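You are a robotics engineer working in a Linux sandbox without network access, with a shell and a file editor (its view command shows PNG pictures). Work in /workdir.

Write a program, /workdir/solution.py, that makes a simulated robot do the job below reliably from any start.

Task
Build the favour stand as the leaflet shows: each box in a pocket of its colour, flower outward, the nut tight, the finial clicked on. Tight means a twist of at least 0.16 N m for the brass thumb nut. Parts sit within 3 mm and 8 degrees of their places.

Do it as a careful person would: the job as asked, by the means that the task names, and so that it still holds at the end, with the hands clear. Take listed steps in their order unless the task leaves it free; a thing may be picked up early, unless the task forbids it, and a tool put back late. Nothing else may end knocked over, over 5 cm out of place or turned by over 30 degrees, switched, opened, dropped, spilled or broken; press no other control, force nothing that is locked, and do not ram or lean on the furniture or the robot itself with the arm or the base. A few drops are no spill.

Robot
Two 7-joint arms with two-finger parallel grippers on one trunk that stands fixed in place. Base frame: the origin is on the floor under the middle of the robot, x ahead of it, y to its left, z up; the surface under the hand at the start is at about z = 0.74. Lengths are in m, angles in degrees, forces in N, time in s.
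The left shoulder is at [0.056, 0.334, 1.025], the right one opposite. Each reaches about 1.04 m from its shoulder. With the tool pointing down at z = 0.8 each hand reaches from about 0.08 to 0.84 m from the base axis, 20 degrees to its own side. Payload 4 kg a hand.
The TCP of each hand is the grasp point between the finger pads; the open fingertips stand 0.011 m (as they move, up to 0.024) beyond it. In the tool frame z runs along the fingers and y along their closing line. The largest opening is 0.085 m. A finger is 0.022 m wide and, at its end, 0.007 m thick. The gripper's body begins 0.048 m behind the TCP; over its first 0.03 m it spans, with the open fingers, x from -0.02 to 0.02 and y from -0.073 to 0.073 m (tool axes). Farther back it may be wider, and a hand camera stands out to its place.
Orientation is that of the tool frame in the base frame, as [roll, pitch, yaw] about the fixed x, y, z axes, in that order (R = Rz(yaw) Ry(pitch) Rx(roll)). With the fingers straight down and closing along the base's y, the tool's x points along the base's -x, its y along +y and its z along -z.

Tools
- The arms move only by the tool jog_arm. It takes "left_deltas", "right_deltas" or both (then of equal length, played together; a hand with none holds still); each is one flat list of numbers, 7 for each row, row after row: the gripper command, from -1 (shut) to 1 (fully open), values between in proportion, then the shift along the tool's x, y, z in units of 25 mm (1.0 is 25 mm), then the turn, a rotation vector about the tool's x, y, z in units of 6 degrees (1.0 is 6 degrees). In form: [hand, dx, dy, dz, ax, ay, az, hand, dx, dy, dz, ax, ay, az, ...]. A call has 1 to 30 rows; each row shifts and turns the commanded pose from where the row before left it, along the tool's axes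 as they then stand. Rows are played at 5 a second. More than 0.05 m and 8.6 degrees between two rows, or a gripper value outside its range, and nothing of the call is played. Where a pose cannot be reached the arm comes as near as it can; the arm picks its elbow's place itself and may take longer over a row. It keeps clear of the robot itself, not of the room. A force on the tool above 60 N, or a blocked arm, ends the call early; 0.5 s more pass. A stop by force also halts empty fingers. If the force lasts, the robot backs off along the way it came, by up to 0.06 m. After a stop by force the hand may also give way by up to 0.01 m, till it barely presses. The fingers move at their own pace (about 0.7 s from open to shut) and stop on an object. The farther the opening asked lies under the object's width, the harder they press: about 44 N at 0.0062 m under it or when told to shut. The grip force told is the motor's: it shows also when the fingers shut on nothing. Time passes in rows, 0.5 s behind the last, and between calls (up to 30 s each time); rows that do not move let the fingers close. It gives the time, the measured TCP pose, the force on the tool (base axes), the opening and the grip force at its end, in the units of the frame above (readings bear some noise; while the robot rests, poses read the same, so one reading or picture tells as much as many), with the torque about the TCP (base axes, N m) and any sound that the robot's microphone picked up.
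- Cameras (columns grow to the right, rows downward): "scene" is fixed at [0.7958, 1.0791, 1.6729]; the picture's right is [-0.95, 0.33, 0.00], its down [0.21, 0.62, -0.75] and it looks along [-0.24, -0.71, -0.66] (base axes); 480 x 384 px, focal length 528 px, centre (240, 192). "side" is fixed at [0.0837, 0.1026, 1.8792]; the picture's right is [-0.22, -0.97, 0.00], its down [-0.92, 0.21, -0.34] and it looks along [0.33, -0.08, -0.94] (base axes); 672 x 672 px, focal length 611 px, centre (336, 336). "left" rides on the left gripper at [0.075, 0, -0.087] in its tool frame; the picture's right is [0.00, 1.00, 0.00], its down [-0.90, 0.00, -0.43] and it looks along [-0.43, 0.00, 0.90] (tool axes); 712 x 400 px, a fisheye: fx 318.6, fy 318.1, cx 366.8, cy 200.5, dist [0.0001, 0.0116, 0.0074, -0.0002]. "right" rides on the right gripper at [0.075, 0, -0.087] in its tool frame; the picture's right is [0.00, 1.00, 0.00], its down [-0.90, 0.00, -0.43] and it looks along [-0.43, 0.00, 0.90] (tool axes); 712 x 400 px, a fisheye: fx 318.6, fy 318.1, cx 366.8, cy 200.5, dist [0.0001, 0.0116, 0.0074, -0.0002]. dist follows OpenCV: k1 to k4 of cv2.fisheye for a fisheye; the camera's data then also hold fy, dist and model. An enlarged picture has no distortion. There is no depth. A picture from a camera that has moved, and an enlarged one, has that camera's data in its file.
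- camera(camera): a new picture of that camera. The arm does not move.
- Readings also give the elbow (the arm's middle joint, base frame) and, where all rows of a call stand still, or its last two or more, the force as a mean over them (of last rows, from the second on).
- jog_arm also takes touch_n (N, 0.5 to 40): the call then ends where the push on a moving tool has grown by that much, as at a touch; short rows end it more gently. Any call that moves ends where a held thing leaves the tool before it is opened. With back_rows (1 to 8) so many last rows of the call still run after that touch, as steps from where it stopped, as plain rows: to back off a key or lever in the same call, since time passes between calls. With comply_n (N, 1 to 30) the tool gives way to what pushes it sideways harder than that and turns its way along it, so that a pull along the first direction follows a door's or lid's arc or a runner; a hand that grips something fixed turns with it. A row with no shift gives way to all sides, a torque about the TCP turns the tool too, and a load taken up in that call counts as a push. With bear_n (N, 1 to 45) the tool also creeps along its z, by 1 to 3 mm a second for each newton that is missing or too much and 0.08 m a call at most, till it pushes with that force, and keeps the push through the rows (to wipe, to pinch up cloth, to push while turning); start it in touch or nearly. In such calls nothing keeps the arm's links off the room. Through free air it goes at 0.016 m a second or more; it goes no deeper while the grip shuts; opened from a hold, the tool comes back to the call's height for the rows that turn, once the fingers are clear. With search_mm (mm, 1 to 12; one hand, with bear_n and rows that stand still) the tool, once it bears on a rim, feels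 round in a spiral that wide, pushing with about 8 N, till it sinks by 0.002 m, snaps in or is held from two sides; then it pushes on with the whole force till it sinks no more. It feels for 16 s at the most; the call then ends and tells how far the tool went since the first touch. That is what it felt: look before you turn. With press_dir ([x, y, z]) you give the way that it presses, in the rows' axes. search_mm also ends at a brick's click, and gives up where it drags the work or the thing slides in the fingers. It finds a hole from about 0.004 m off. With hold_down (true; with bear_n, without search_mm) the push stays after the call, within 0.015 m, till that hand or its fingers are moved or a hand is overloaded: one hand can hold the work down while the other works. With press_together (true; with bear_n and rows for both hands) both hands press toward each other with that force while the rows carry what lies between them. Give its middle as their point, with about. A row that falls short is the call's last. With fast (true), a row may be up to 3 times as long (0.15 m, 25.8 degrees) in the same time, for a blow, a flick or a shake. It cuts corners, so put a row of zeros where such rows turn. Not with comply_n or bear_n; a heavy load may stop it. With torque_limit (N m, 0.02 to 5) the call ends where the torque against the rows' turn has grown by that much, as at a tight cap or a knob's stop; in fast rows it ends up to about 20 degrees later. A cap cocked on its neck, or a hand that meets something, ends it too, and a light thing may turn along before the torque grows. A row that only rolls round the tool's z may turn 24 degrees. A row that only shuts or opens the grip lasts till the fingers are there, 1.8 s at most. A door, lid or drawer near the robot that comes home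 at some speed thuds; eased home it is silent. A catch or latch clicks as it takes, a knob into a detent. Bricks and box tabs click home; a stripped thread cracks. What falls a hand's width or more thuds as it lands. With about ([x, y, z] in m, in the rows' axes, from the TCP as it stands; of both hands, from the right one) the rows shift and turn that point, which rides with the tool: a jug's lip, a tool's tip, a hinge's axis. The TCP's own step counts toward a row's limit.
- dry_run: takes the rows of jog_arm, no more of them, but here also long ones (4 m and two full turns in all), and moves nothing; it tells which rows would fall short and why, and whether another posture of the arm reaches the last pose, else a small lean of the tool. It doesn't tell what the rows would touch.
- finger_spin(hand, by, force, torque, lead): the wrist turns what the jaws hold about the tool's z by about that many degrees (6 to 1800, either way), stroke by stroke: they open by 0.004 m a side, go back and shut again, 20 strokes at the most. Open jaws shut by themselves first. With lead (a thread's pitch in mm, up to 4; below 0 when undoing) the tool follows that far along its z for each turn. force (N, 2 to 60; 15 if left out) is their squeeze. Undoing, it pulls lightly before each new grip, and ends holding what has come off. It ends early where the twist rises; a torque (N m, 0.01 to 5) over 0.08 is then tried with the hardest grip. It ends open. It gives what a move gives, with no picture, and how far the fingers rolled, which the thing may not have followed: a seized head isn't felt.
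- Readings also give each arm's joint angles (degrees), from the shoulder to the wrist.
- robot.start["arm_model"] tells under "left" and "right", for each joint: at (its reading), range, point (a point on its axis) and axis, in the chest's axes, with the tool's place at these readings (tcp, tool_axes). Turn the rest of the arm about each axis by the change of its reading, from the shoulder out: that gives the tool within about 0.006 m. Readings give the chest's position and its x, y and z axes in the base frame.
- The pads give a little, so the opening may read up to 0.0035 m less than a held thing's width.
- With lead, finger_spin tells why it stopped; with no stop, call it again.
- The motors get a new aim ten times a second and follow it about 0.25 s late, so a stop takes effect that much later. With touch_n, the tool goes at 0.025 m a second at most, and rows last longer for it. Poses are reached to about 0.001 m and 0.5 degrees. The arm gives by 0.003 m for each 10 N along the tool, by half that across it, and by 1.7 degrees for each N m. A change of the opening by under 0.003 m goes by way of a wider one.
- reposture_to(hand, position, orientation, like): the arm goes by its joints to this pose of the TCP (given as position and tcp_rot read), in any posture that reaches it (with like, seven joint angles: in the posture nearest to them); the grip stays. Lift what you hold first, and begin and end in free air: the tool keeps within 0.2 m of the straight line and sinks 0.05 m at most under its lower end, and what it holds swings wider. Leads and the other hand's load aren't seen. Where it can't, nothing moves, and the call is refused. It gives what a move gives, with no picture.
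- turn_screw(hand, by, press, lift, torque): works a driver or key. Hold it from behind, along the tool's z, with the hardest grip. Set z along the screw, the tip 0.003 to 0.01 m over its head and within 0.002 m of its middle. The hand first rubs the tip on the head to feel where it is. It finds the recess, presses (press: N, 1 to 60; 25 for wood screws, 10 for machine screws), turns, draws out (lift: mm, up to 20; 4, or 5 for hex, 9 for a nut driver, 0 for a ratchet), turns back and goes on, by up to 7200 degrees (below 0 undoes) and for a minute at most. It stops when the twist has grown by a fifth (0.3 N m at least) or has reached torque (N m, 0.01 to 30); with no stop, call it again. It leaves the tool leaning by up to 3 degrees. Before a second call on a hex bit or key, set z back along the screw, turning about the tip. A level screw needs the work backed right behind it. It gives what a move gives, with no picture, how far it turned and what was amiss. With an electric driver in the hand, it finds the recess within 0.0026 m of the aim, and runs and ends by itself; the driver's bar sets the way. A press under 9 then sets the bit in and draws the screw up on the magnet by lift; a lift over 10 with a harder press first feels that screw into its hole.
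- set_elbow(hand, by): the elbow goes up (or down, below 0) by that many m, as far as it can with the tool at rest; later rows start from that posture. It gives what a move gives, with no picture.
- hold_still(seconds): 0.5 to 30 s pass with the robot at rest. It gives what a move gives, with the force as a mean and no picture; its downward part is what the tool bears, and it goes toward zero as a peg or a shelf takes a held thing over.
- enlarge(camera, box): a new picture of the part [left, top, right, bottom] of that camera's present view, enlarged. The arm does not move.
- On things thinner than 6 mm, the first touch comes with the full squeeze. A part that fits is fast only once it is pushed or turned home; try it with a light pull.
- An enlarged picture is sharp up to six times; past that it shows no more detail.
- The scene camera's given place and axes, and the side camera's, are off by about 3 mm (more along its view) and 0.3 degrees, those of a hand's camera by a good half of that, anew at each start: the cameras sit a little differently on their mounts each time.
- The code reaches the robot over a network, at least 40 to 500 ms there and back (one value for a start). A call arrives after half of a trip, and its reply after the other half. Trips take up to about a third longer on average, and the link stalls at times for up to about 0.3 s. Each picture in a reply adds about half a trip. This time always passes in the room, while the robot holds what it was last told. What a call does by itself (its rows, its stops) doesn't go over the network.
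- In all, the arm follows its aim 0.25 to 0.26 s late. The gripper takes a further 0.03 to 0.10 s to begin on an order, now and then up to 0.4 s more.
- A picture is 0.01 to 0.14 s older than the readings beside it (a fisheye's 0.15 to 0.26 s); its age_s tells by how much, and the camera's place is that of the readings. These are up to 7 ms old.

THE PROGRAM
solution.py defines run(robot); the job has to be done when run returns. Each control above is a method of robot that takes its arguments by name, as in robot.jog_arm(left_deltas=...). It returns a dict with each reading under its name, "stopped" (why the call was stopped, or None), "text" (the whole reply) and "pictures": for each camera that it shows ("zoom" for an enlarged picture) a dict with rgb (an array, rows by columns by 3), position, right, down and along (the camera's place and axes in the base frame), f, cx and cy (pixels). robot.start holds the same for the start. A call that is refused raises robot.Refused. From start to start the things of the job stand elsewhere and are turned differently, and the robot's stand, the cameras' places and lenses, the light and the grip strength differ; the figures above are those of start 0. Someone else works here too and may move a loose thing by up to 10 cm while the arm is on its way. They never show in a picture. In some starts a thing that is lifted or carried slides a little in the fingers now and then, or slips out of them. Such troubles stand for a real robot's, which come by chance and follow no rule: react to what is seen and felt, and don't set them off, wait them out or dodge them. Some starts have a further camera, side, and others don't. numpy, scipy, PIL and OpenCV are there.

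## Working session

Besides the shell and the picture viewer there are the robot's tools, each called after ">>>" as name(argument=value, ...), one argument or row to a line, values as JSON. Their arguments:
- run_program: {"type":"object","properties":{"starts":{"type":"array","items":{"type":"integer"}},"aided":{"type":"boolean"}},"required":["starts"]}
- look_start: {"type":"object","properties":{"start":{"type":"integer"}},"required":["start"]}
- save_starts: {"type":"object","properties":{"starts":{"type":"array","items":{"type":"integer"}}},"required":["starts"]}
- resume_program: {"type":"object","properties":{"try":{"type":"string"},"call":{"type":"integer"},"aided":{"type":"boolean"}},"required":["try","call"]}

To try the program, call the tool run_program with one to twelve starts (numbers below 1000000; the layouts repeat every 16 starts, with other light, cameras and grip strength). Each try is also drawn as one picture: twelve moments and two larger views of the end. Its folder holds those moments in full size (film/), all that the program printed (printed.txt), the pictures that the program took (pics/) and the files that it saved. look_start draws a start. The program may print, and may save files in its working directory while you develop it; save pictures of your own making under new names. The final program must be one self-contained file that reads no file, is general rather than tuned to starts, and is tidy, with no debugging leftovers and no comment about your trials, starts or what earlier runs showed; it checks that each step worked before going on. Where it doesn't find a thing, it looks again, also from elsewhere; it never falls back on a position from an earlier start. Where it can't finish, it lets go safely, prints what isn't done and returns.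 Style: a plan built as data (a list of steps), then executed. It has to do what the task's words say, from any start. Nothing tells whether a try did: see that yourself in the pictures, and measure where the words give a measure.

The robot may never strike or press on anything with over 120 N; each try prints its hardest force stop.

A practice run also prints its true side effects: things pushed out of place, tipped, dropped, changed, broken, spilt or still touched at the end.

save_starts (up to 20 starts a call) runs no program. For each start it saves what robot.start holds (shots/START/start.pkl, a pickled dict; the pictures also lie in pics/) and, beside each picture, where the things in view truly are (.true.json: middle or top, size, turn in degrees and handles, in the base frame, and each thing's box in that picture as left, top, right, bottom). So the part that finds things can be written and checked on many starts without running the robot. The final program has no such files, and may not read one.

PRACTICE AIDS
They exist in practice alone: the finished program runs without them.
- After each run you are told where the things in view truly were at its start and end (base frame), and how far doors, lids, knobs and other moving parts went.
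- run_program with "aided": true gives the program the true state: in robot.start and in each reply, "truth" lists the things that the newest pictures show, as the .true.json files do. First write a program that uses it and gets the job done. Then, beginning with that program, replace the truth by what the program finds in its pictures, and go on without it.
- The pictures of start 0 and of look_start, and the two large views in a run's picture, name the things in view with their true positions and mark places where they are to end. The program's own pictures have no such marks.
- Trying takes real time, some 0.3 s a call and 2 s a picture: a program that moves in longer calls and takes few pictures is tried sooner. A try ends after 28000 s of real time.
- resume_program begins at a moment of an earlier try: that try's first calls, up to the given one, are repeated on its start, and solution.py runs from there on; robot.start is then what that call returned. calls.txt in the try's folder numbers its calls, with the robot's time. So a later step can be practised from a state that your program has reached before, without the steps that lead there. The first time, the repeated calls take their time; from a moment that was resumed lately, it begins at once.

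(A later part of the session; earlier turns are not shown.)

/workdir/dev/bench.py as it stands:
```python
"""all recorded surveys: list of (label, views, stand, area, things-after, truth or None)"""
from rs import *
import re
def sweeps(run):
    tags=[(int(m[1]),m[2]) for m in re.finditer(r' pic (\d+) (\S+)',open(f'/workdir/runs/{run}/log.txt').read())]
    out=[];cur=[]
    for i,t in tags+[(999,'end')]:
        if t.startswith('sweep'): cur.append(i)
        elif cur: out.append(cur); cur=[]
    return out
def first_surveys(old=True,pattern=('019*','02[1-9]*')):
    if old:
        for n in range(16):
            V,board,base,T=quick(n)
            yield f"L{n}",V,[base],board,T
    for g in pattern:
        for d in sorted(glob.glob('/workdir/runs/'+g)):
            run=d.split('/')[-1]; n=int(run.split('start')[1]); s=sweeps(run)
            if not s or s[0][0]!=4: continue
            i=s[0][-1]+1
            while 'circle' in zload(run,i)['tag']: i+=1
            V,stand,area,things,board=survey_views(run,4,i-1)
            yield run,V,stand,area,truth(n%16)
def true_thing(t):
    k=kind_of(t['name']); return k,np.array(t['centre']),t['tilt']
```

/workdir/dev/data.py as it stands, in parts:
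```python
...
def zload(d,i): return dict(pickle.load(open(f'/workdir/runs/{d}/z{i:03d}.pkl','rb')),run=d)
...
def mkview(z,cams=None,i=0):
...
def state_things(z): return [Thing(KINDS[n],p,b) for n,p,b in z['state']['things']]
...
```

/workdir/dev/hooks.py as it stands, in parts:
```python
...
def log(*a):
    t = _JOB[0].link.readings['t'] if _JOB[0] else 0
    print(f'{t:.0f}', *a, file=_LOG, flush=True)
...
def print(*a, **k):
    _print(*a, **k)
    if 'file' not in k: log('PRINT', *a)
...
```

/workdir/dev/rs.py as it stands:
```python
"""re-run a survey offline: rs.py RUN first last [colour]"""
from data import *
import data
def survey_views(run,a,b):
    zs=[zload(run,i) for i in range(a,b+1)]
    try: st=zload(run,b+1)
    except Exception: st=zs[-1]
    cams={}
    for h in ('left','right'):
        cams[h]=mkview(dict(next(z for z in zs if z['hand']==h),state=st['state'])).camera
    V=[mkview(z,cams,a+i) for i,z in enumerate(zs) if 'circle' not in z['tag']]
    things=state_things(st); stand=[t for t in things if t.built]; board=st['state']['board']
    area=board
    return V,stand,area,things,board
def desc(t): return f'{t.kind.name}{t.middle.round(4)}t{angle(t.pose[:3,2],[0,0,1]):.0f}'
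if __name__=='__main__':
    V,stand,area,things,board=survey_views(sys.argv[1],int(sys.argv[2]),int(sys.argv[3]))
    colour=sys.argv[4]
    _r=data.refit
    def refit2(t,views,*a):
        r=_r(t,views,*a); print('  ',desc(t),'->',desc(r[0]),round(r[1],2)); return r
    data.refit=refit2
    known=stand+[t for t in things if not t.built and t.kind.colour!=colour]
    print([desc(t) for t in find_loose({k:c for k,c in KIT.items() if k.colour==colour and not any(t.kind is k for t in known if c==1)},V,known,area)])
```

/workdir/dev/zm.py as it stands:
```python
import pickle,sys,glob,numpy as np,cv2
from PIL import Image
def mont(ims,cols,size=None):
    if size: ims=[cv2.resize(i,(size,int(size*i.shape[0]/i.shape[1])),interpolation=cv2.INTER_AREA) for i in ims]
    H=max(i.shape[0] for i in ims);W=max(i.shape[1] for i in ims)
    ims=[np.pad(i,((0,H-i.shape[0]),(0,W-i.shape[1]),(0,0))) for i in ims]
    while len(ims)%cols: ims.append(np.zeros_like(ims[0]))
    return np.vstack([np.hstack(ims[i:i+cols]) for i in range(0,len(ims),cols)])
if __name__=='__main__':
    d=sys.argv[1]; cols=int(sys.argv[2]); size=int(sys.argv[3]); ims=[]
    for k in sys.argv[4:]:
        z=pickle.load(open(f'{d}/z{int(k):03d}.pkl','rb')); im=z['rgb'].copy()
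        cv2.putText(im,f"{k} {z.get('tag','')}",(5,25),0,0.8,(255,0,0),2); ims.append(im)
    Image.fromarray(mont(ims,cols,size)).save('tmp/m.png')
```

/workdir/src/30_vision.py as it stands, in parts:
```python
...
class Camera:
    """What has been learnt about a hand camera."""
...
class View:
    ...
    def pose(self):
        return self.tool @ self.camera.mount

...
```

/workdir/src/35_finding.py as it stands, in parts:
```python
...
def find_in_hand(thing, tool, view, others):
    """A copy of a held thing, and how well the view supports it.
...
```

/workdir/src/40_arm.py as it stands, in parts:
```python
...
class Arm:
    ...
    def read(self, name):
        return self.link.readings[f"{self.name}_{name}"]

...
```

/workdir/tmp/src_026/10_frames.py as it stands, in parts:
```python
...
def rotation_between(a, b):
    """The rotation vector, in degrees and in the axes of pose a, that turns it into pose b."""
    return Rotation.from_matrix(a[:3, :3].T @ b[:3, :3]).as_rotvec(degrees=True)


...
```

```bash
cd /workdir; cat src/20_parts.py
```

```text
# ---------------------------------------------------------------------------- the gripper

DOWN = np.diag([-1.0, 1, -1, 1])
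OPEN = 0.085
IN_HAND = 0.155  # what is nearer to the hand's camera lies between the fingers


def fingertip(opening):
    """How far the fingertips stand beyond the TCP."""
    return np.sqrt(0.057 ** 2 - (opening / 2 - 0.0055) ** 2) - 0.033


@lru_cache(maxsize=None)
def fingers(opening):
    half, tip = opening / 2, fingertip(opening)
    knuckle = block((-0.014, 0.014), (half, half + 0.033), (tip - 0.055, tip - 0.041))
    links = block((-0.02, 0.02), (0.01, half + 0.031), (-0.09, -0.07))
    finger = [block((-0.011, 0.011), (half, half + 0.007), (tip - 0.041, tip)),
              block((-0.0075, 0.0075), (half, half + 0.014), (tip - 0.041, tip - 0.007)),
              Solid(np.vstack([knuckle.corners, links.corners]))]
    palm = block((-0.02, 0.02), (-0.042, 0.042), (-0.095, -0.048))
    return finger + [solid.at(turn("z", 180)) for solid in finger] + [palm]


@lru_cache(maxsize=None)
def hand_skin(opening):
    housings = [lathe((0.04, -0.16), (0.04, -0.095), count=12),
                block((-0.056, -0.03), (-0.016, 0.016), (-0.123, -0.08)),
                block((0.03, 0.098), (-0.014, 0.014), (-0.125, -0.082)),
                block((0.03, 0.08), (-0.046, 0.046), (-0.175, -0.138))]
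    return np.vstack([solid.skin() for solid in fingers(opening) + housings])


# The tool's pose in the part's frame, the part's width there, and how little the grasp is liked.
Grasp = namedtuple("Grasp", "pose width cost")


def grasp(point, beyond, width, pitch, side=np.eye(4), cost=0.0):
    """A grasp from above whose fingertips end that far beyond a point of the part.

    A positive pitch brings the camera over the part; side turns the whole grasp.
    """
    approach = shift(*point) @ side @ DOWN @ turn("y", pitch)
    return Grasp(approach @ shift(z=beyond - fingertip(width)), width, cost)


# ---------------------------------------------------------------------------- the parts

# Points on edges that a camera can see, with each edge's direction and its outer side.
# On the inner side the picture shows the given colour.
Edges = namedtuple("Edges", "colour points tangents outward")


def only(edges, chosen):
    return Edges(edges.colour, *(array[chosen] for array in edges[1:]))


def outline(colour, solid, eye):
    rays, count = solid.corners - eye, 56 if norm(solid.centre - eye) < IN_HAND else 28
    axis = unit(solid.centre - eye)
    across = np.linalg.svd(axis[None])[2][1:]
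    flat = (rays @ across.T) / (rays @ axis)[:, None]
    hull = cv2.convexHull(flat.astype(np.float32) * 1000, returnPoints=False).ravel()
    hull = np.append(hull, hull[0])
    run = np.append(0, np.cumsum(norm(np.diff(flat[hull], axis=0), axis=1)))
    place = np.interp((np.arange(count) + 0.5) / count * run[-1], run, np.arange(len(run)))
    side, part = place.astype(int), place[:, None] % 1
    first, last = solid.corners[hull[side]], solid.corners[hull[side + 1]]
    points = first + part * (last - first)
    return Edges(colour, points, unit(last - first), points - solid.centre)


def rim(colour, radius, z, count=20):
    """The edge of a hole, with the colour round it."""
    inward = -circle(1, 0, count)
    return Edges(colour, circle(radius, z, count), np.cross([0, 0, 1], inward), inward)


def rectangle(colour, pose, half, eye, lip=(0, 0)):
    """The edges of a flat rectangle, or of a lip (out, up) round it where that hides them."""
    eye, sides = apply(inv(pose), eye), []
    for index, outward in enumerate(circle(1, 0, 4)):
        tangent, reach = np.cross([0, 0, 1], outward), half[index % 2]
        middle = outward * reach
        if (eye @ outward - reach) * lip[1] > eye[2] * lip[0]:
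            middle = outward * (reach + lip[0]) + [0, 0, lip[1]]
        sides += [(middle + tangent * half[1 - index % 2] * along, tangent, outward)
                  for along in (-0.6, -0.2, 0.2, 0.6)]
    points, tangents, outward = np.array(sides).transpose(1, 0, 2) @ pose[:3, :3].T
    return Edges(colour, points + pose[:3, 3], tangents, outward)


def yaws(step):
    return [turn("z", degrees) for degrees in range(0, 360, step)]


class Kind:
    """A kind of part. Its frame has the origin under its middle and z up, as it is built in."""

    turns = [np.eye(4)]  # turns about its z that leave it the same
    flips = [np.eye(4)]  # other turns that leave it the same
    rests = [np.eye(4)]  # the ways in which it can lie, the best first
    rough_grasps = []    # good enough to move it about, but not to seat it
    squeeze = 0.01       # how far under its width the fingers are sent
    bevel = 0.0002       # how vague its edges are
    standoff = 0.0       # how far its origin is above what it stands on
    is_round = False

    def __init__(self, name, colour, solids):
        self.name, self.colour, self.solids = name, colour, solids
        self.patches = [(colour, solid) for solid in solids]
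        self.skin = np.vstack([solid.skin() for solid in solids])
        self.height = self.skin[:, 2].max()
        self.middle = np.array([0, 0, self.height / 2])
        self.radius = norm(self.skin - self.middle, axis=1).max()

    def edges(self, eye):
        found = []
        for solid in self.solids:
            edges = outline(self.colour, solid, eye)
            free = np.ones(len(edges.points), bool)
            for other in self.solids:
                if other is not solid:
                    free &= ~other.hides(eye, 2 * edges.points - eye, 0.0005)
            found.append(only(edges, free))
        return found


class Box(Kind):
    """A prism whose ridge runs along y; its flower is on the slope that faces x."""

    squeeze = 0.0033
    rests = [np.eye(4), turn("y", 110), turn("x", 90)]
    flower = shift(0.0085, 0, 0.023) @ turn("y", 70)
    lip = block((-0.0195, 0.0195), (-0.0255, 0.0255), (0, 0.0035))

    def __init__(self, colour):
        corners = [(x * sign, y, z) for x, z in ((0.0168, 0), (0.0003, 0.0457))
                   for sign in (-1, 1) for y in (-0.0226, 0.0226)]
        super().__init__(f"{colour} box", colour, [Solid(corners)])
        self.grasps = [grasp((0, 0, 0.023), 0.009, 0.046, pitch, side, abs(pitch) / 10)
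                       for side in yaws(180)
                       for pitch in (0, 7, -7, 11, -11, 15, -15, 23, -23, 33, -33, 45)]
        self.grasps += [grasp((0, 0, 0.0135), 0, 0.046, pitch, side, 8)
                        for side in yaws(180) for pitch in (-70, -55, 55, 70)]
        # Across the slopes, where the fingertips' lowest corners touch.
        self.rough_grasps = [grasp((0, 0, 0.008 + 0.008 * abs(np.sin(np.radians(pitch)))), 0,
                                   0.0282 + 0.002 * abs(np.sin(np.radians(pitch))), pitch, side, 12)
                             for side in yaws(90)[1::2] for pitch in (0, 20, -20, 35, -35, 50, -50)]


class Tube(Kind):
    turns, is_round, squeeze = yaws(20), True, 0.0045
    rests = [np.eye(4), turn("y", 90)]
    bore, chamfer = 0.00925, 0.001

    def __init__(self, name, length):
        super().__init__(name, "wood", [lathe((0.016, 0), (0.016, length), count=32)])
        self.flips = [np.eye(4), shift(z=length) @ turn("y", 180)]
        # With the first grasp the camera looks down the bore.
        self.grasps = [grasp((0, 0, length - 0.012), beyond, 0.032, pitch, cost=cost)
                       for pitch, beyond, cost in ((41, 0.011, 0), (62, 0.006, 4), (0, 0.011, 6))]

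    def edges(self, eye):
        found = [edges._replace(colour="sheen") for edges in super().edges(eye)]
        near, far = sorted((self.chamfer, self.height - self.chamfer), key=lambda z: abs(z - eye[2]))
        if unit(eye - [0, 0, near])[2] * np.sign(near - far) > 0.25:
            mouth, way_out = rim("wood", self.bore, near), rim("dark", self.bore, far, 32)
            rays = way_out.points - eye
            at_mouth = eye + rays * (near - eye[2]) / rays[:, 2:]
            found += [mouth, only(way_out, norm(at_mouth[:, :2], axis=1) < self.bore - 0.001)]
        return found


class Nut(Kind):
    """A twelve-sided knob; the low boss on which it stands is left out."""

    turns, is_round, bevel, standoff = yaws(30), True, 0.0008, 0.002
    flips = [np.eye(4), shift(z=0.01) @ turn("y", 180)]
    rests = [np.eye(4), turn("y", 90) @ turn("z", 15)]

    def __init__(self):
        super().__init__("nut", "brass", [lathe((0.0148, 0), (0.0153, 0.0006), (0.0153, 0.0094),
                                                (0.0148, 0.01), count=12)])
        # The first grasp is for turning it; with the last one the camera looks down the bore.
        self.grasps = [grasp((0, 0, tip), 0, 0.0296, pitch, turn("z", 15), cost)
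                       for tip, pitch, cost in ((0.001, 0, 8), (0.004, 18, 4), (0.006, 30, 0))]

    def edges(self, eye):
        """Seen steeply or in the hand its sides mirror the room, and only the end face stands out."""
        end, edge = (self.height, self.height - 0.0005) if eye[2] > self.middle[2] else (0, 0.0005)
        if norm(eye[:2]) - 0.015 > 0.445 * abs(eye[2] - self.middle[2]) and norm(eye) > IN_HAND:
            return super().edges(eye) + [rim("brass", 0.0039, end, 12)]
        outward = apply(turn("z", 15), circle(1, 0, 12)).repeat(3, axis=0)
        along = np.cross([0, 0, 1], outward)
        points = 0.0146 * outward + along * np.tile([[-0.0025], [0], [0.0025]], (12, 1)) + [0, 0, edge]
        return [Edges("brass", points, along, outward)]


class Finial(Kind):
    turns, is_round, bevel = yaws(20), True, 0.0005
    rests = [np.eye(4), turn("y", 80), turn("y", 110), turn("y", 150)]

    def __init__(self):
        neck = lathe((0.009, 0), (0.009, 0.012))
        head = lathe((0.0095, 0.011), (0.0127, 0.0155), (0.0128, 0.023), (0.008, 0.0275),
                     (0.002, 0.0305))
        super().__init__("finial", "pink", [neck, head])
        self.grasps = [grasp((0, 0, 0.019), beyond, 0.025, pitch, cost=pitch / 8)
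                       for pitch, beyond in ((0, 0.009), (22, 0.007), (45, 0.004), (62, 0.003))]


class Plate(Kind):
    """A white disc with a ring of coloured pockets."""

    turns = yaws(90)

    def __init__(self, name, colours, ring, floor, solids):
        super().__init__(name, "white", solids)
        self.floor = floor
        self.pockets = [(colour, yaw @ shift(ring, 0, floor))
                        for colour, yaw in zip(colours, yaws(360 // len(colours)))]
        patch = block((-0.017, 0.017), (-0.023, 0.023), (-0.0005, 0))
        self.patches = [(colour, patch.at(pose)) for colour, pose in self.pockets]

    def edges(self, eye):
        return [rectangle(colour, pose, (0.017, 0.023), eye, lip=(0.0015, 0.0035))
                for colour, pose in self.pockets]


class Tier(Plate):
    def __init__(self):
        hub = lathe((0.015, 0), (0.015, 0.026))
        super().__init__("upper tier", ["pink"] * 4, 0.056, 0.006,
                         [lathe((0.084, 0), (0.084, 0.006)), hub])
        self.grasps = [grasp((0, 0, 0.019), 0.003, 0.03, pitch, side, abs(pitch - 38) / 5)
                       for pitch in (38, 0) for side in yaws(15)[:6]]


BLUE, MINT, PINK = Box("blue"), Box("mint"), Box("pink")
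PILLAR, COLLAR = Tube("long pillar", 0.075), Tube("short collar", 0.04)
TIER, NUT, FINIAL = Tier(), Nut(), Finial()
SHOULDER, STUD_TOP = 0.152, 0.1805  # heights on the base's rod
BASE = Plate("base", ["blue", "mint"] * 4, 0.103, 0.014,
             [lathe((0.131, 0), (0.131, 0.014)), block((-0.006, 0.006), (-0.006, 0.006), (0, STUD_TOP))])
KIT = {BASE: 1, TIER: 1, BLUE: 4, MINT: 4, PINK: 4, FINIAL: 1, NUT: 1, PILLAR: 1, COLLAR: 1}


@dataclass(eq=False)
class Thing:
    """A part as it is believed to lie."""

    kind: Kind
    pose: np.ndarray
    built: bool = False

    @property
    def middle(self):
        return apply(self.pose, self.kind.middle)

    @property
    def solids(self):
        return [solid.at(self.pose) for solid in self.kind.solids]

    @property
    def screen(self):
        """What hides some of its own edges: a plate's rod or hub, or the lip of a box's pocket."""
        if isinstance(self.kind, Plate):
            return self.solids[1:]
        return [Box.lip.at(self.pose)] if self.built and isinstance(self.kind, Box) else []
```

```bash
cd /workdir; dev/py dev/zm.py runs/030_start1048 3 600 76 77 111 112 115 116; dev/lg 030_start1048 606 640 v | cut -c1-170; dev/lg 030_start1048 195 250 v | cut -c1-170; cat dev/plantest.py | head -90
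```

```text
606 . 261 jog_ l 5 [0.5819,-0.0051,0.8549] [32,45,3,75,-7,49,-156] F [0.8,-0.5,0.4] Tz -0.02 w 0.0569 0.0 
606 fit mint box 1 [75] d [-0.89,0.2,-0.38] [0.7,0.0,0.4] sup 1.0 20
606 CONFIRM mint box[0.5902,-0.0161,0.7845]t0.7y-140 misfit [1.0,0.8]
606 CHOOSE right long pillar[0.3831,-0.608,0.7775]t0.0y90 grasp 0 cost 2.7 open 0.048 -> [0.657,-0.095,0.762] True
617 . 263 repo l [0.36,0.3599,1.0701] [0.0,-0.1,0.1] 1 [-8,-18,1,122,-4,51,11] F [0.5,0.1,-0.5] Tz -0.03 w 0.0569 0.1 
626 . 264 repo r [0.3909,-0.5614,0.8573] [-0.3,0.1,-0.1] 2 [-3,33,2,121,59,47,-144] F [-0.2,-0.4,0.1] Tz 0.0 w 0.0568 0.1 
627 . 265 jog_ r 1 [0.3908,-0.5614,0.8573] [-3,33,2,121,59,47,-144] F [0.7,0.4,0.6] Tz 0.02 w 0.0477 0.1 
627 fit long pillar 1 [77] d [-0.18,-0.61,-0.99] [0.1,-0.1,3.6] sup 0.81 48
627 fit long pillar 1 [77] d [0.0,0.23,-0.06] [-0.0,-0.0,3.8] sup 0.79 48
627 EXAMINE True long pillar[0.3829,-0.6084,0.7774]t0.0y178
629 . 268 jog_ r 3 [0.3839,-0.5743,0.8422] [-3,34,5,127,72,40,-150] F [0.5,0.8,0.1] Tz -0.01 w 0.0477 0.1 
632 . 269 jog_ r 4 {'touch_n': 5} [0.3832,-0.6002,0.8118] [-5,39,8,127,81,35,-157] F [0.5,0.3,0.7] Tz 0.0 w 0.0477 0.1 
633 . 270 jog_ r 1 [0.3833,-0.6001,0.812] [-5,39,8,127,81,35,-157] F [0.3,-0.3,-0.2] Tz 0.03 w 0.0307 15.9 
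635 . 271 jog_ r 4 [0.383,-0.6004,0.8715] [-6,29,6,125,69,40,-141] F [-0.5,0.0,-0.3] Tz -0.04 w 0.0307 16.1 
635 PICK_UP 
635 LOOKOUT [0.0,0.0,0.0]
638 . 272 repo r [0.5156,-0.4077,0.9728] [-4.5,-16.7,-7.0] 2 [14,18,0,114,55,49,-111] F [-1.1,1.0,-0.7] Tz 0.0 w 0.0273 0.1 stopped (right hand): the held thing left the 
638 PRINT Looking again: the long pillar has left the fingers.
639 . 273 jog_ r 1 [0.5155,-0.4085,0.9727] [14,18,0,114,55,49,-111] F [0.1,0.3,0.5] Tz 0.0 w 0.0377 0.0 
640 . 274 jog_ r 2 [0.5162,-0.4093,0.9715] [14,18,0,114,55,48,-111] F [0.3,0.0,0.9] Tz -0.02 w 0.0377 0.0 
195 . 69 jog_ r 1 [0.5056,0.2998,0.8083] [61,64,-15,74,-80,-48,56] F [-0.1,0.0,-0.1] Tz 0.01 w 0.0617 0.1 
195 fit blue box 1 [26] d [0.52,-0.46,0.27] [0.6,-1.8,0.9] sup 1.0 28
195 fit blue box 1 [26] d [-0.23,-0.11,0.0] [0.0,-0.0,-0.5] sup 0.96 28
195 EXAMINE True blue box[0.5688,0.3203,0.7709]t0.0y-71
197 . 71 jog_ r 3 [0.5213,0.3034,0.7954] [60,66,-15,72,-80,-47,57] F [0.6,-0.8,0.3] Tz 0.0 w 0.0617 0.0 
200 . 72 jog_ r 4 {'touch_n': 5} [0.553,0.3153,0.773] [58,70,-14,65,-80,-44,60] F [0.3,0.6,-0.3] Tz 0.02 w 0.0617 0.1 
201 . 73 jog_ r 1 [0.5532,0.3151,0.7732] [58,70,-14,65,-80,-44,60] F [-0.3,-1.3,0.0] Tz 0.02 w 0.0453 10.6 
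203 . 74 jog_ r 4 [0.5524,0.3149,0.8311] [57,65,-16,66,-85,-46,67] F [-0.1,-0.1,0.1] Tz -0.02 w 0.0453 11.1 
203 PICK_UP 
203 LOOKOUT [0.025,0.025,0.01]
203 REFUSED reposture_to it found no way there; nothing moved
203 REFUSED reposture_to it found no way there; nothing moved
208 . 75 repo r [0.7388,0.1384,0.9546] [0.2,0.1,0.6] 0 [21,50,-8,72,-70,18,91] F [0.8,0.4,0.0] Tz 0.0 w 0.0453 11.7 
213 . 76 repo r [0.6029,-0.2038,1.063] [-0.2,-0.1,0.5] 0 [-13,35,0,77,-55,83,114] F [0.2,-0.6,-0.6] Tz -0.02 w 0.0453 11.3 
215 . 77 repo r [0.6711,-0.1893,0.862] [0.1,0.3,-0.1] 2 [-12,58,-2,72,-57,70,127] F [0.0,-0.8,-0.6] Tz 0.01 w 0.0453 11.0 
215 fit base 2 [27] d [0.45,-0.03,0.0] [0.0,-0.0,0.0] sup 0.89 89
215 hand blue box 28 [-3.0,-0.0,0.9] [0.0,-2.5,-0.0] sup 1.0
217 . 80 jog_ r 3 [0.6467,-0.2138,0.854] [-16,58,-3,76,-57,71,132] F [-0.4,0.8,-0.1] Tz -0.04 w 0.0453 11.5 
221 . 81 jog_ r 11 {'touch_n': 4} [0.6464,-0.2141,0.7958] [-16,64,-3,75,-59,68,137] F [0.0,-0.5,1.7] Tz 0.01 w 0.0453 11.3 stopped in row 8 (right hand): the force on the
222 . 82 jog_ r 7 {'touch_n': 4} [0.6464,-0.2143,0.7958] [-16,64,-3,75,-59,68,137] F [-0.2,-0.4,1.0] Tz 0.02 w 0.0453 11.4 stopped in row 3 (right hand): the force on the
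222 LOWER False err [0.16,-0.46,6.15]
224 . 83 jog_ r 4 [0.6461,-0.2141,0.8553] [-16,58,-3,76,-57,71,132] F [0.4,-0.2,0.4] Tz 0.02 w 0.0453 11.4 
225 . 84 jog_ r 3 [0.6714,-0.1898,0.8631] [-12,58,-3,71,-56,70,126] F [0.8,-0.3,-0.3] Tz 0.02 w 0.0453 10.8 
225 fit base 2 [29] d [0.25,0.36,0.0] [0.0,-0.0,0.0] sup 0.77 90
225 hand blue box 30 [0.1,-0.0,-0.0] [0.1,-0.0,0.0] sup 1.0
228 . 87 jog_ r 3 [0.6461,-0.2138,0.8546] [-16,58,-3,76,-58,72,132] F [-0.1,0.3,0.2] Tz -0.02 w 0.0453 10.8 
232 . 88 jog_ r 11 {'touch_n': 4} [0.646,-0.2142,0.7958] [-16,65,-4,75,-58,68,137] F [0.3,0.2,0.6] Tz -0.01 w 0.0453 11.6 stopped in row 7 (right hand): the force on the 
233 . 89 jog_ r 7 {'touch_n': 4} [0.6462,-0.2142,0.7958] [-16,65,-4,75,-58,68,136] F [-0.4,-0.4,1.1] Tz -0.03 w 0.0453 11.1 stopped in row 3 (right hand): the force on th
233 LOWER False err [-0.16,-0.25,6.26]
234 . 90 jog_ r 4 [0.6456,-0.213,0.8528] [-16,58,-4,76,-57,70,132] F [0.4,1.1,0.0] Tz 0.01 w 0.0453 11.1 
236 . 91 jog_ r 3 [0.6713,-0.188,0.8624] [-12,58,-3,71,-56,69,125] F [0.0,0.7,-0.7] Tz -0.01 w 0.0453 11.6 
236 fit base 2 [31] d [0.81,0.33,0.0] [0.0,-0.0,0.2] sup 0.66 88
236 hand blue box 32 [-0.0,-0.0,0.0] [0.1,-0.0,0.1] sup 1.0
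238 . 94 jog_ r 3 [0.6482,-0.2121,0.8544] [-16,59,-5,76,-56,70,131] F [-0.2,0.2,0.2] Tz 0.02 w 0.0453 10.8 
242 . 95 jog_ r 11 {'touch_n': 4} [0.6454,-0.2121,0.8011] [-16,64,-4,76,-58,68,136] F [-0.1,-1.0,1.2] Tz 0.01 w 0.0453 11.5 stopped in row 5 (right hand): the force on th
243 . 96 jog_ r 9 {'touch_n': 4} [0.6464,-0.2139,0.796] [-17,64,-4,75,-58,68,136] F [-0.2,-0.5,0.4] Tz -0.02 w 0.0453 10.9 stopped in row 4 (right hand): the force on the
245 . 97 jog_ r 7 {'touch_n': 4} [0.6464,-0.2139,0.796] [-17,64,-5,75,-57,68,136] F [0.3,0.3,0.5] Tz -0.04 w 0.0453 11.3 stopped in row 3 (right hand): the force on the t
245 LOWER False err [0.07,-0.16,6.33]
246 . 98 jog_ r 4 [0.6469,-0.2122,0.8538] [-17,58,-5,76,-56,70,131] F [0.0,-0.2,0.2] Tz -0.05 w 0.0453 11.3 
248 . 99 jog_ r 3 [0.6712,-0.1882,0.8618] [-13,58,-4,72,-56,69,126] F [0.6,0.8,1.0] Tz -0.02 w 0.0453 10.8 
248 SEAT_LOAD False
248 PRINT Looking again: the blue box did not go in.
exec(open('/workdir/dev/mock.py').read())
import traceback
np.set_printoptions(precision=3,suppress=True)
def fit(things,*a,**k): return Fit(np.eye(4),1.0,100)
def face_flower(*a): return True
def settle(t,a,*r): return t,a
def colour_share(*a): return 1
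VERB='-v' in sys.argv
def setup(n):
    m=Mock(n); j=Job(m); m.job=j; m.part={}
    D=pickle.load(open(f'/workdir/tmp/layout{n}.pkl','rb'))
    for arm in sorted(j.arms, key=lambda arm: -abs(arm.pose[1, 3])): j.park(arm)
    j.board=D['board']; j.room=furniture(j.board)+[leaflet_solid(D['leaf'])]
    j.things=[Thing(KINDS[k],p,b) for k,p,b in D['things']]; j.up_to_date=True
    return m,j
_pu=Job.pick_up; _lg=Job.let_go; _ch=Job.choose; _grip=Arm.grip
def pu(s,pick):
    s.link.robot.next=pick; return _pu(s,pick)
def grip(a,opening):
    m=a.link.robot; p=getattr(m,'next',None)
    if p and p.arm is a and opening<p.grasp.width: m.part[a.name]=p.grasp.width; m.next=None
    elif opening>m.part.get(a.name,0): m.part[a.name]=0
    _grip(a,opening)
def ch(s,seating):
    t0=time.process_time(); r=_ch(s,seating); p=r[0]; k=p.thing.kind
    s.notes.append(f"{k.name.split()[-1 if 'box' not in k.name else 0][:3]}{p.arm.name[0].upper()}{[id(g) for g in k.grasps+k.rough_grasps].index(id(p.grasp))}:{p.cost:.0f}{'' if r[2] else '>RELAY'}"+(f'({time.process_time()-t0:.0f}s)' if time.process_time()-t0>6 else ''))
    if VERB: print(s.notes[-1],p.thing.middle,r[1][:3,3],flush=True)
    return r
Job.pick_up=pu; Arm.grip=grip; Job.choose=ch
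_jog=Mock.jog_arm
def jog(s,**k):
    h='left' if 'left_deltas' in k else 'right'; a=s.arm(h); out=_jog(s,**k)
    return out
Mock.jog_arm=jog
_conf=Job.confirm
if __name__=='__main__':
  for n in [int(a) for a in sys.argv[1:] if a[0]!='-']:
    t0=time.process_time(); m,j=setup(n); j.notes=[]
    try:
        if '-s' in sys.argv: print('views',len(j.sweep((0,0))),len(j.sweep((0.05,0.07))),len(j.sweep((-0.06,-0.07))),[len(j.circle_stand(a,(260,180,100))) for a in j.arms],m.t); continue
        for step in PLAN[1:]: step.action(j,*step.arguments)
    except Exception as e:
        j.notes.append('FAIL '+repr(e)+('' if isinstance(e,Surprise) and not VERB else traceback.format_exc()[-900*VERB-1:]))
    print(n,f'sim {m.t:.0f} cpu {time.process_time()-t0:.0f} calls {m.calls}',' '.join(j.notes),flush=True)
```

View /workdir/tmp/m.png

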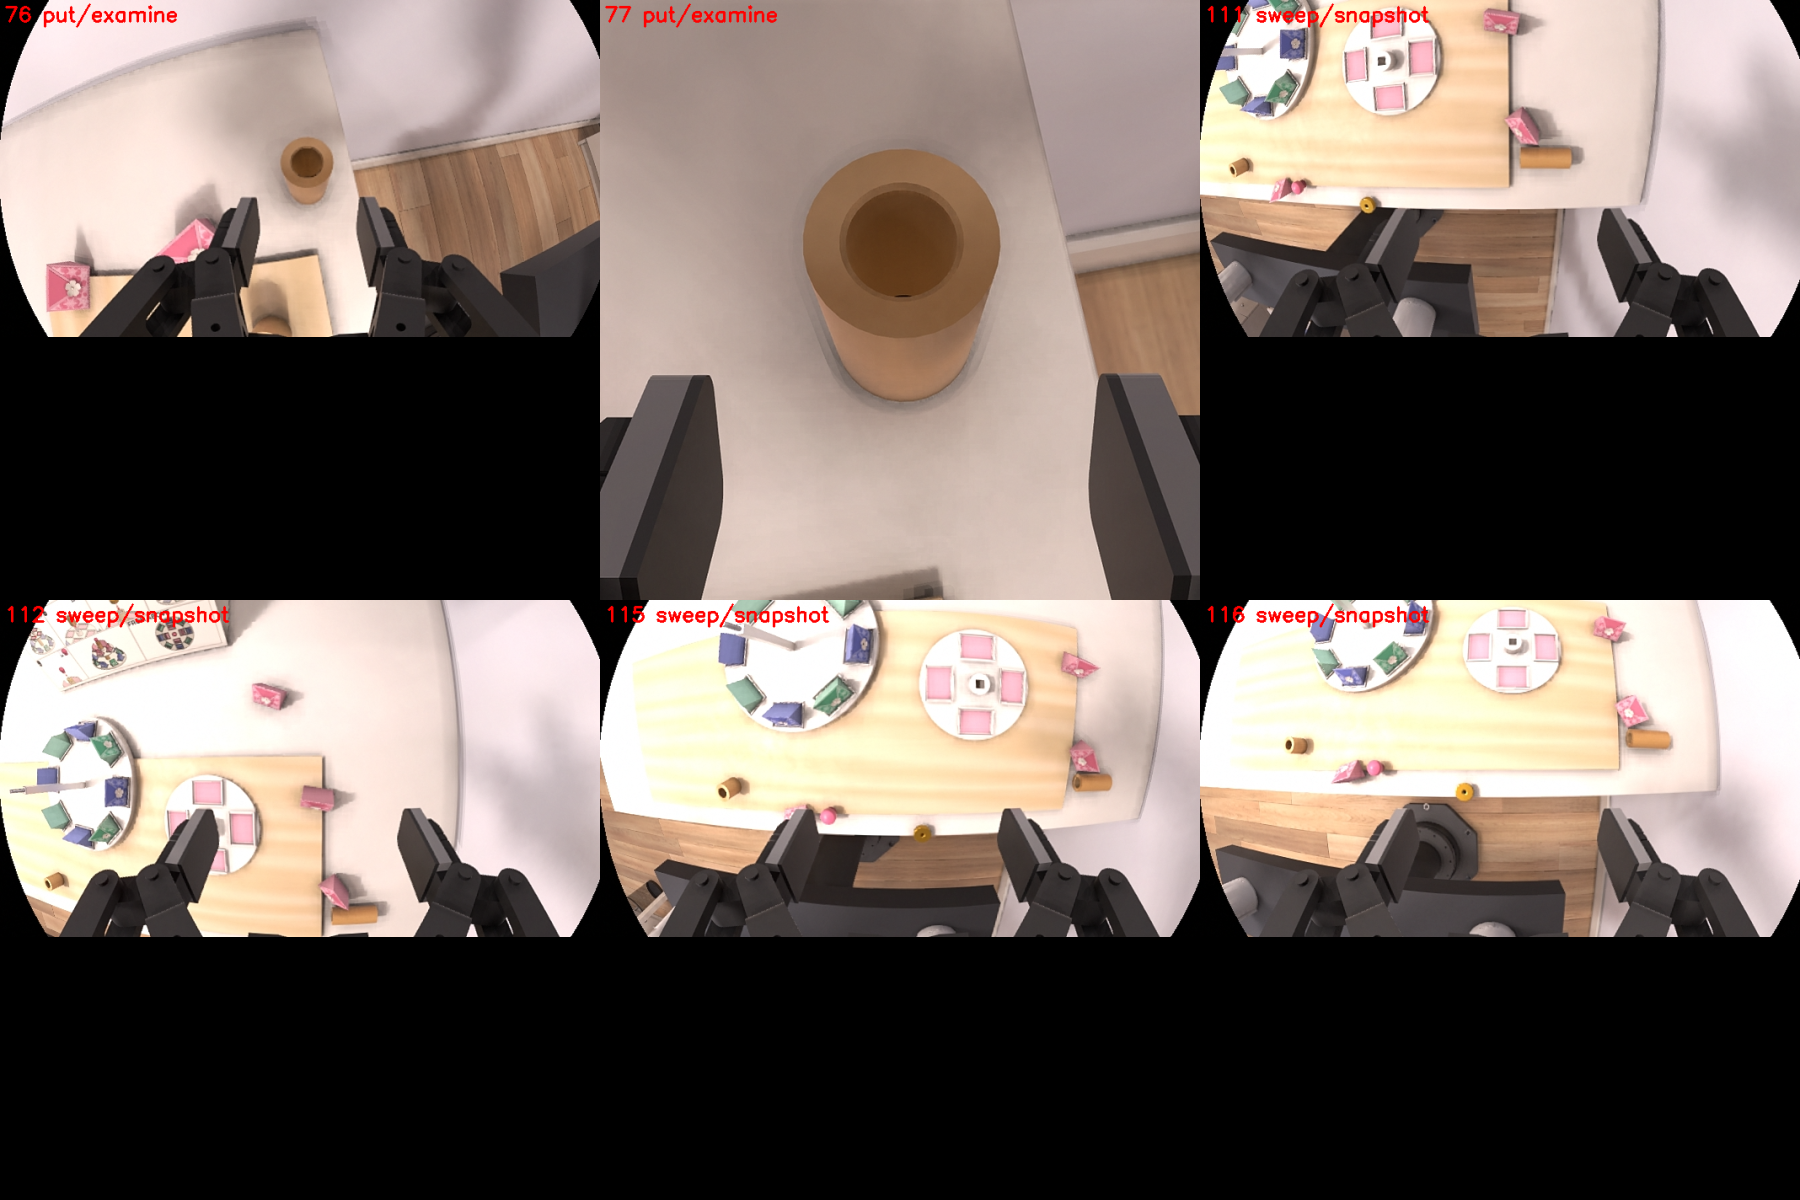

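```bash
cd /workdir; cat > tmp/c1.py <<'E'
from bench import *
run=sys.argv[1]
for i in map(int,sys.argv[2:]):
    z=zload(run,i); things=state_things(z); h=z['hand']; a=z['state']['arms'][h]; v=mkview(z,None,i)
    print(i,z['tag'],'mount',(inv(Camera(z,z['tcp']).mount)@a['mount'])[:3,3].round(4),rotation_between(Camera(z,z['tcp']).mount,a['mount']).round(2))
    b=things[0]; tb=[x for x in z['truth'] if 'base' in x['name']]
    if tb: print('  base',b.pose[:2,3].round(4),round(np.degrees(np.arctan2(b.pose[1,0],b.pose[0,0])),1),tb[0]['centre'],tb[0]['yaw'])
    if a['load'] is not None:
        t=things[a['load']]; t.pose=z['tcp']@a['hold']; s,g=find_in_hand(t,z['tcp'],v,[o for o in things if o is not t])
        tr=min([x for x in z['truth'] if t.kind.name.split()[0] in x['name']],key=lambda x:norm(np.array(x['centre'])-t.middle))
        print('  load',desc(t),desc(s),round(np.degrees(np.arctan2(s.pose[1,1],s.pose[0,1])),1),round(g,2),tr['centre'],tr['yaw'],tr['tilt'])
E
dev/py tmp/c1.py 030_start1048 28 30 32; dev/py dev/zm.py runs/030_start1048 3 600 27 28 32 16 17 18
```

```text
28 seat_load/check_load mount [ 0.0004 -0.0014  0.0041] [-0.16  0.08  0.16]
  base [ 0.657  -0.0954] 84.8 [0.657, -0.096, 0.838] 85.0
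  load blue box[ 0.6726 -0.1729  0.8597]t0 blue box[ 0.6726 -0.1737  0.8564]t2 -5.3 1.0 [0.672, -0.172, 0.851] -5.0 5
30 seat_load/check_load mount [ 0.0001 -0.0022  0.0031] [-0.22  0.06  0.1 ]
  base [ 0.657  -0.0954] 84.8 [0.657, -0.096, 0.838] 85.0
  load blue box[ 0.6728 -0.1742  0.8575]t3 blue box[ 0.6728 -0.1742  0.8575]t3 -4.9 1.0 [0.673, -0.172, 0.851] -5.0 5
32 seat_load/check_load mount [ 0.0004 -0.0021  0.0034] [-0.23  0.1   0.06]
  base [ 0.657  -0.0954] 84.8 [0.657, -0.096, 0.838] 85.0
  load blue box[ 0.6727 -0.1724  0.8567]t3 blue box[ 0.6727 -0.1724  0.8567]t3 -4.9 1.0 [0.673, -0.171, 0.851] -5.0 6
```

View /workdir/tmp/m.png

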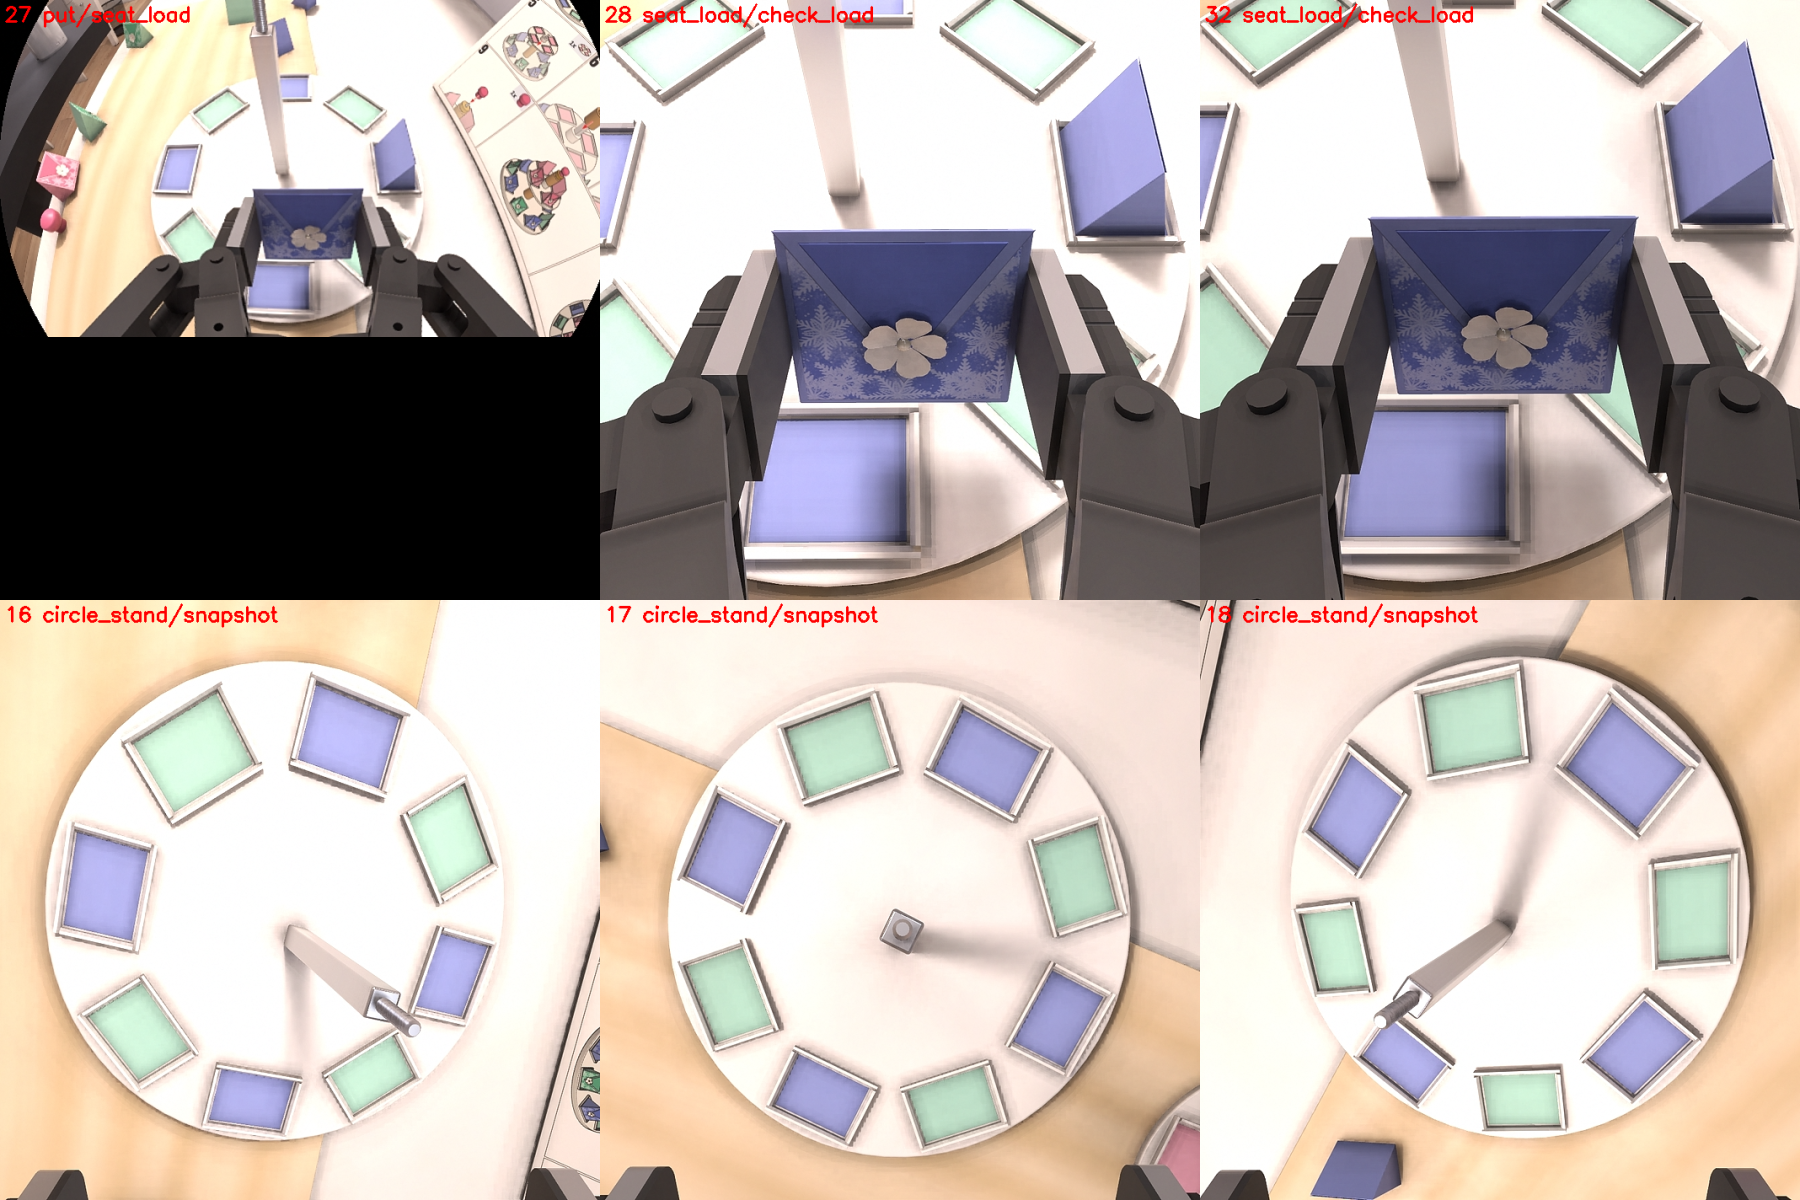

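```bash
cd /workdir; cat > tmp/s1.py <<'E'
import glob,re
n=0;tot=0
for d in sorted(glob.glob('/workdir/runs/0[2-9][0-9]_start*')):
    try: L=open(d+'/log.txt').read().split('\n')
    except: continue
    tot+=1
    for i,l in enumerate(L):
        if 'has left the fingers' in l:
            kind=re.search(r'again: the (.*) has',l)[1]
            ch=[x for x in L[:i] if 'CHOOSE' in x][-1]; pu=[x for x in L[:i] if 'PICK_UP' in x]
            k=sum('PICK_UP' in x for x in L[:i])
            prev=[x for x in L[:i] if 'FOUND' in x][-1]; nxt=[x for x in L[i:] if 'FOUND' in x]
            f=lambda s:[(eval(m[1]),float(m[2])) for m in re.finditer(kind+r'(\[[^\]]*\])t([\d.]+)',s)]
            new=[p for p in f(nxt[0]) if all(sum((a-b)**2 for a,b in zip(p[0],q[0]))>0.006**2 for q in f(prev))] if nxt else None
            src=re.search(r'\[[^\]]*\]',ch)[0]
            print(d[-13:].split('/')[-1],kind,'pick#',k,'dt',int(l.split()[0])-int(pu[-1].split()[0]) if pu else '',[round(x,2) for x in eval(src)[:2]],'->',[([round(x,3) for x in p],round(t)) for p,t in new or []])
print(tot)
E
python tmp/s1.py
```

```text
021_start32 blue box pick# 1 dt 4 [0.5, 0.35] -> [([0.644, 0.23, 0.771], 0)]
021_start32 pink box pick# 16 dt 3 [0.58, -0.53] -> [([0.631, -0.388, 0.771], 0)]
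021_start43 blue box pick# 1 dt 48 [0.34, -0.08] -> []
021_start44 upper tier pick# 9 dt 33 [0.46, -0.33] -> []
021_start45 blue box pick# 3 dt 3 [0.58, 0.39] -> [([0.57, 0.364, 0.771], 0)]
021_start45 blue box pick# 6 dt 5 [0.38, -0.07] -> [([0.499, -0.019, 0.789], 1)]
021_start45 blue box pick# 8 dt 6 [0.38, -0.07] -> [([0.515, -0.011, 0.784], 1)]
021_start46 blue box pick# 1 dt 7 [0.55, 0.34] -> [([0.489, 0.064, 0.771], 0)]
021_start46 mint box pick# 9 dt 4 [0.27, 0.32] -> []
021_start47 long pillar pick# 9 dt 3 [0.61, -0.34] -> []
026_start46 blue box pick# 3 dt 35 [0.68, -0.14] -> []
026_start46 long pillar pick# 10 dt 3 [0.37, -0.47] -> [([0.388, -0.413, 0.764], 90)]
028_start1008 blue box pick# 4 dt 3 [0.35, 0.28] -> [([0.405, 0.262, 0.771], 0)]
028_start43 blue box pick# 1 dt 8 [0.34, -0.08] -> [([0.484, -0.124, 0.787], 3)]
029_start1068 pink box pick# 15 dt 4 [0.22, 0.25] -> [([0.275, 0.141, 0.771], 0)]
029_start1071 mint box pick# 6 dt 3 [0.41, 0.54] -> [([0.436, 0.509, 0.767], 15)]
029_start1071 pink box pick# 17 dt 2 [0.25, -0.25] -> [([0.325, -0.203, 0.771], 0)]
030_start1034 blue box pick# 4 dt 4 [0.62, 0.13] -> [([0.597, 0.108, 0.771], 0)]
030_start1034 blue box pick# 5 dt 3 [0.6, 0.11] -> [([0.577, 0.083, 0.771], 0)]
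030_start1048 long pillar pick# 11 dt 3 [0.38, -0.61] -> [([0.438, -0.604, 0.756], 90)]
36
```

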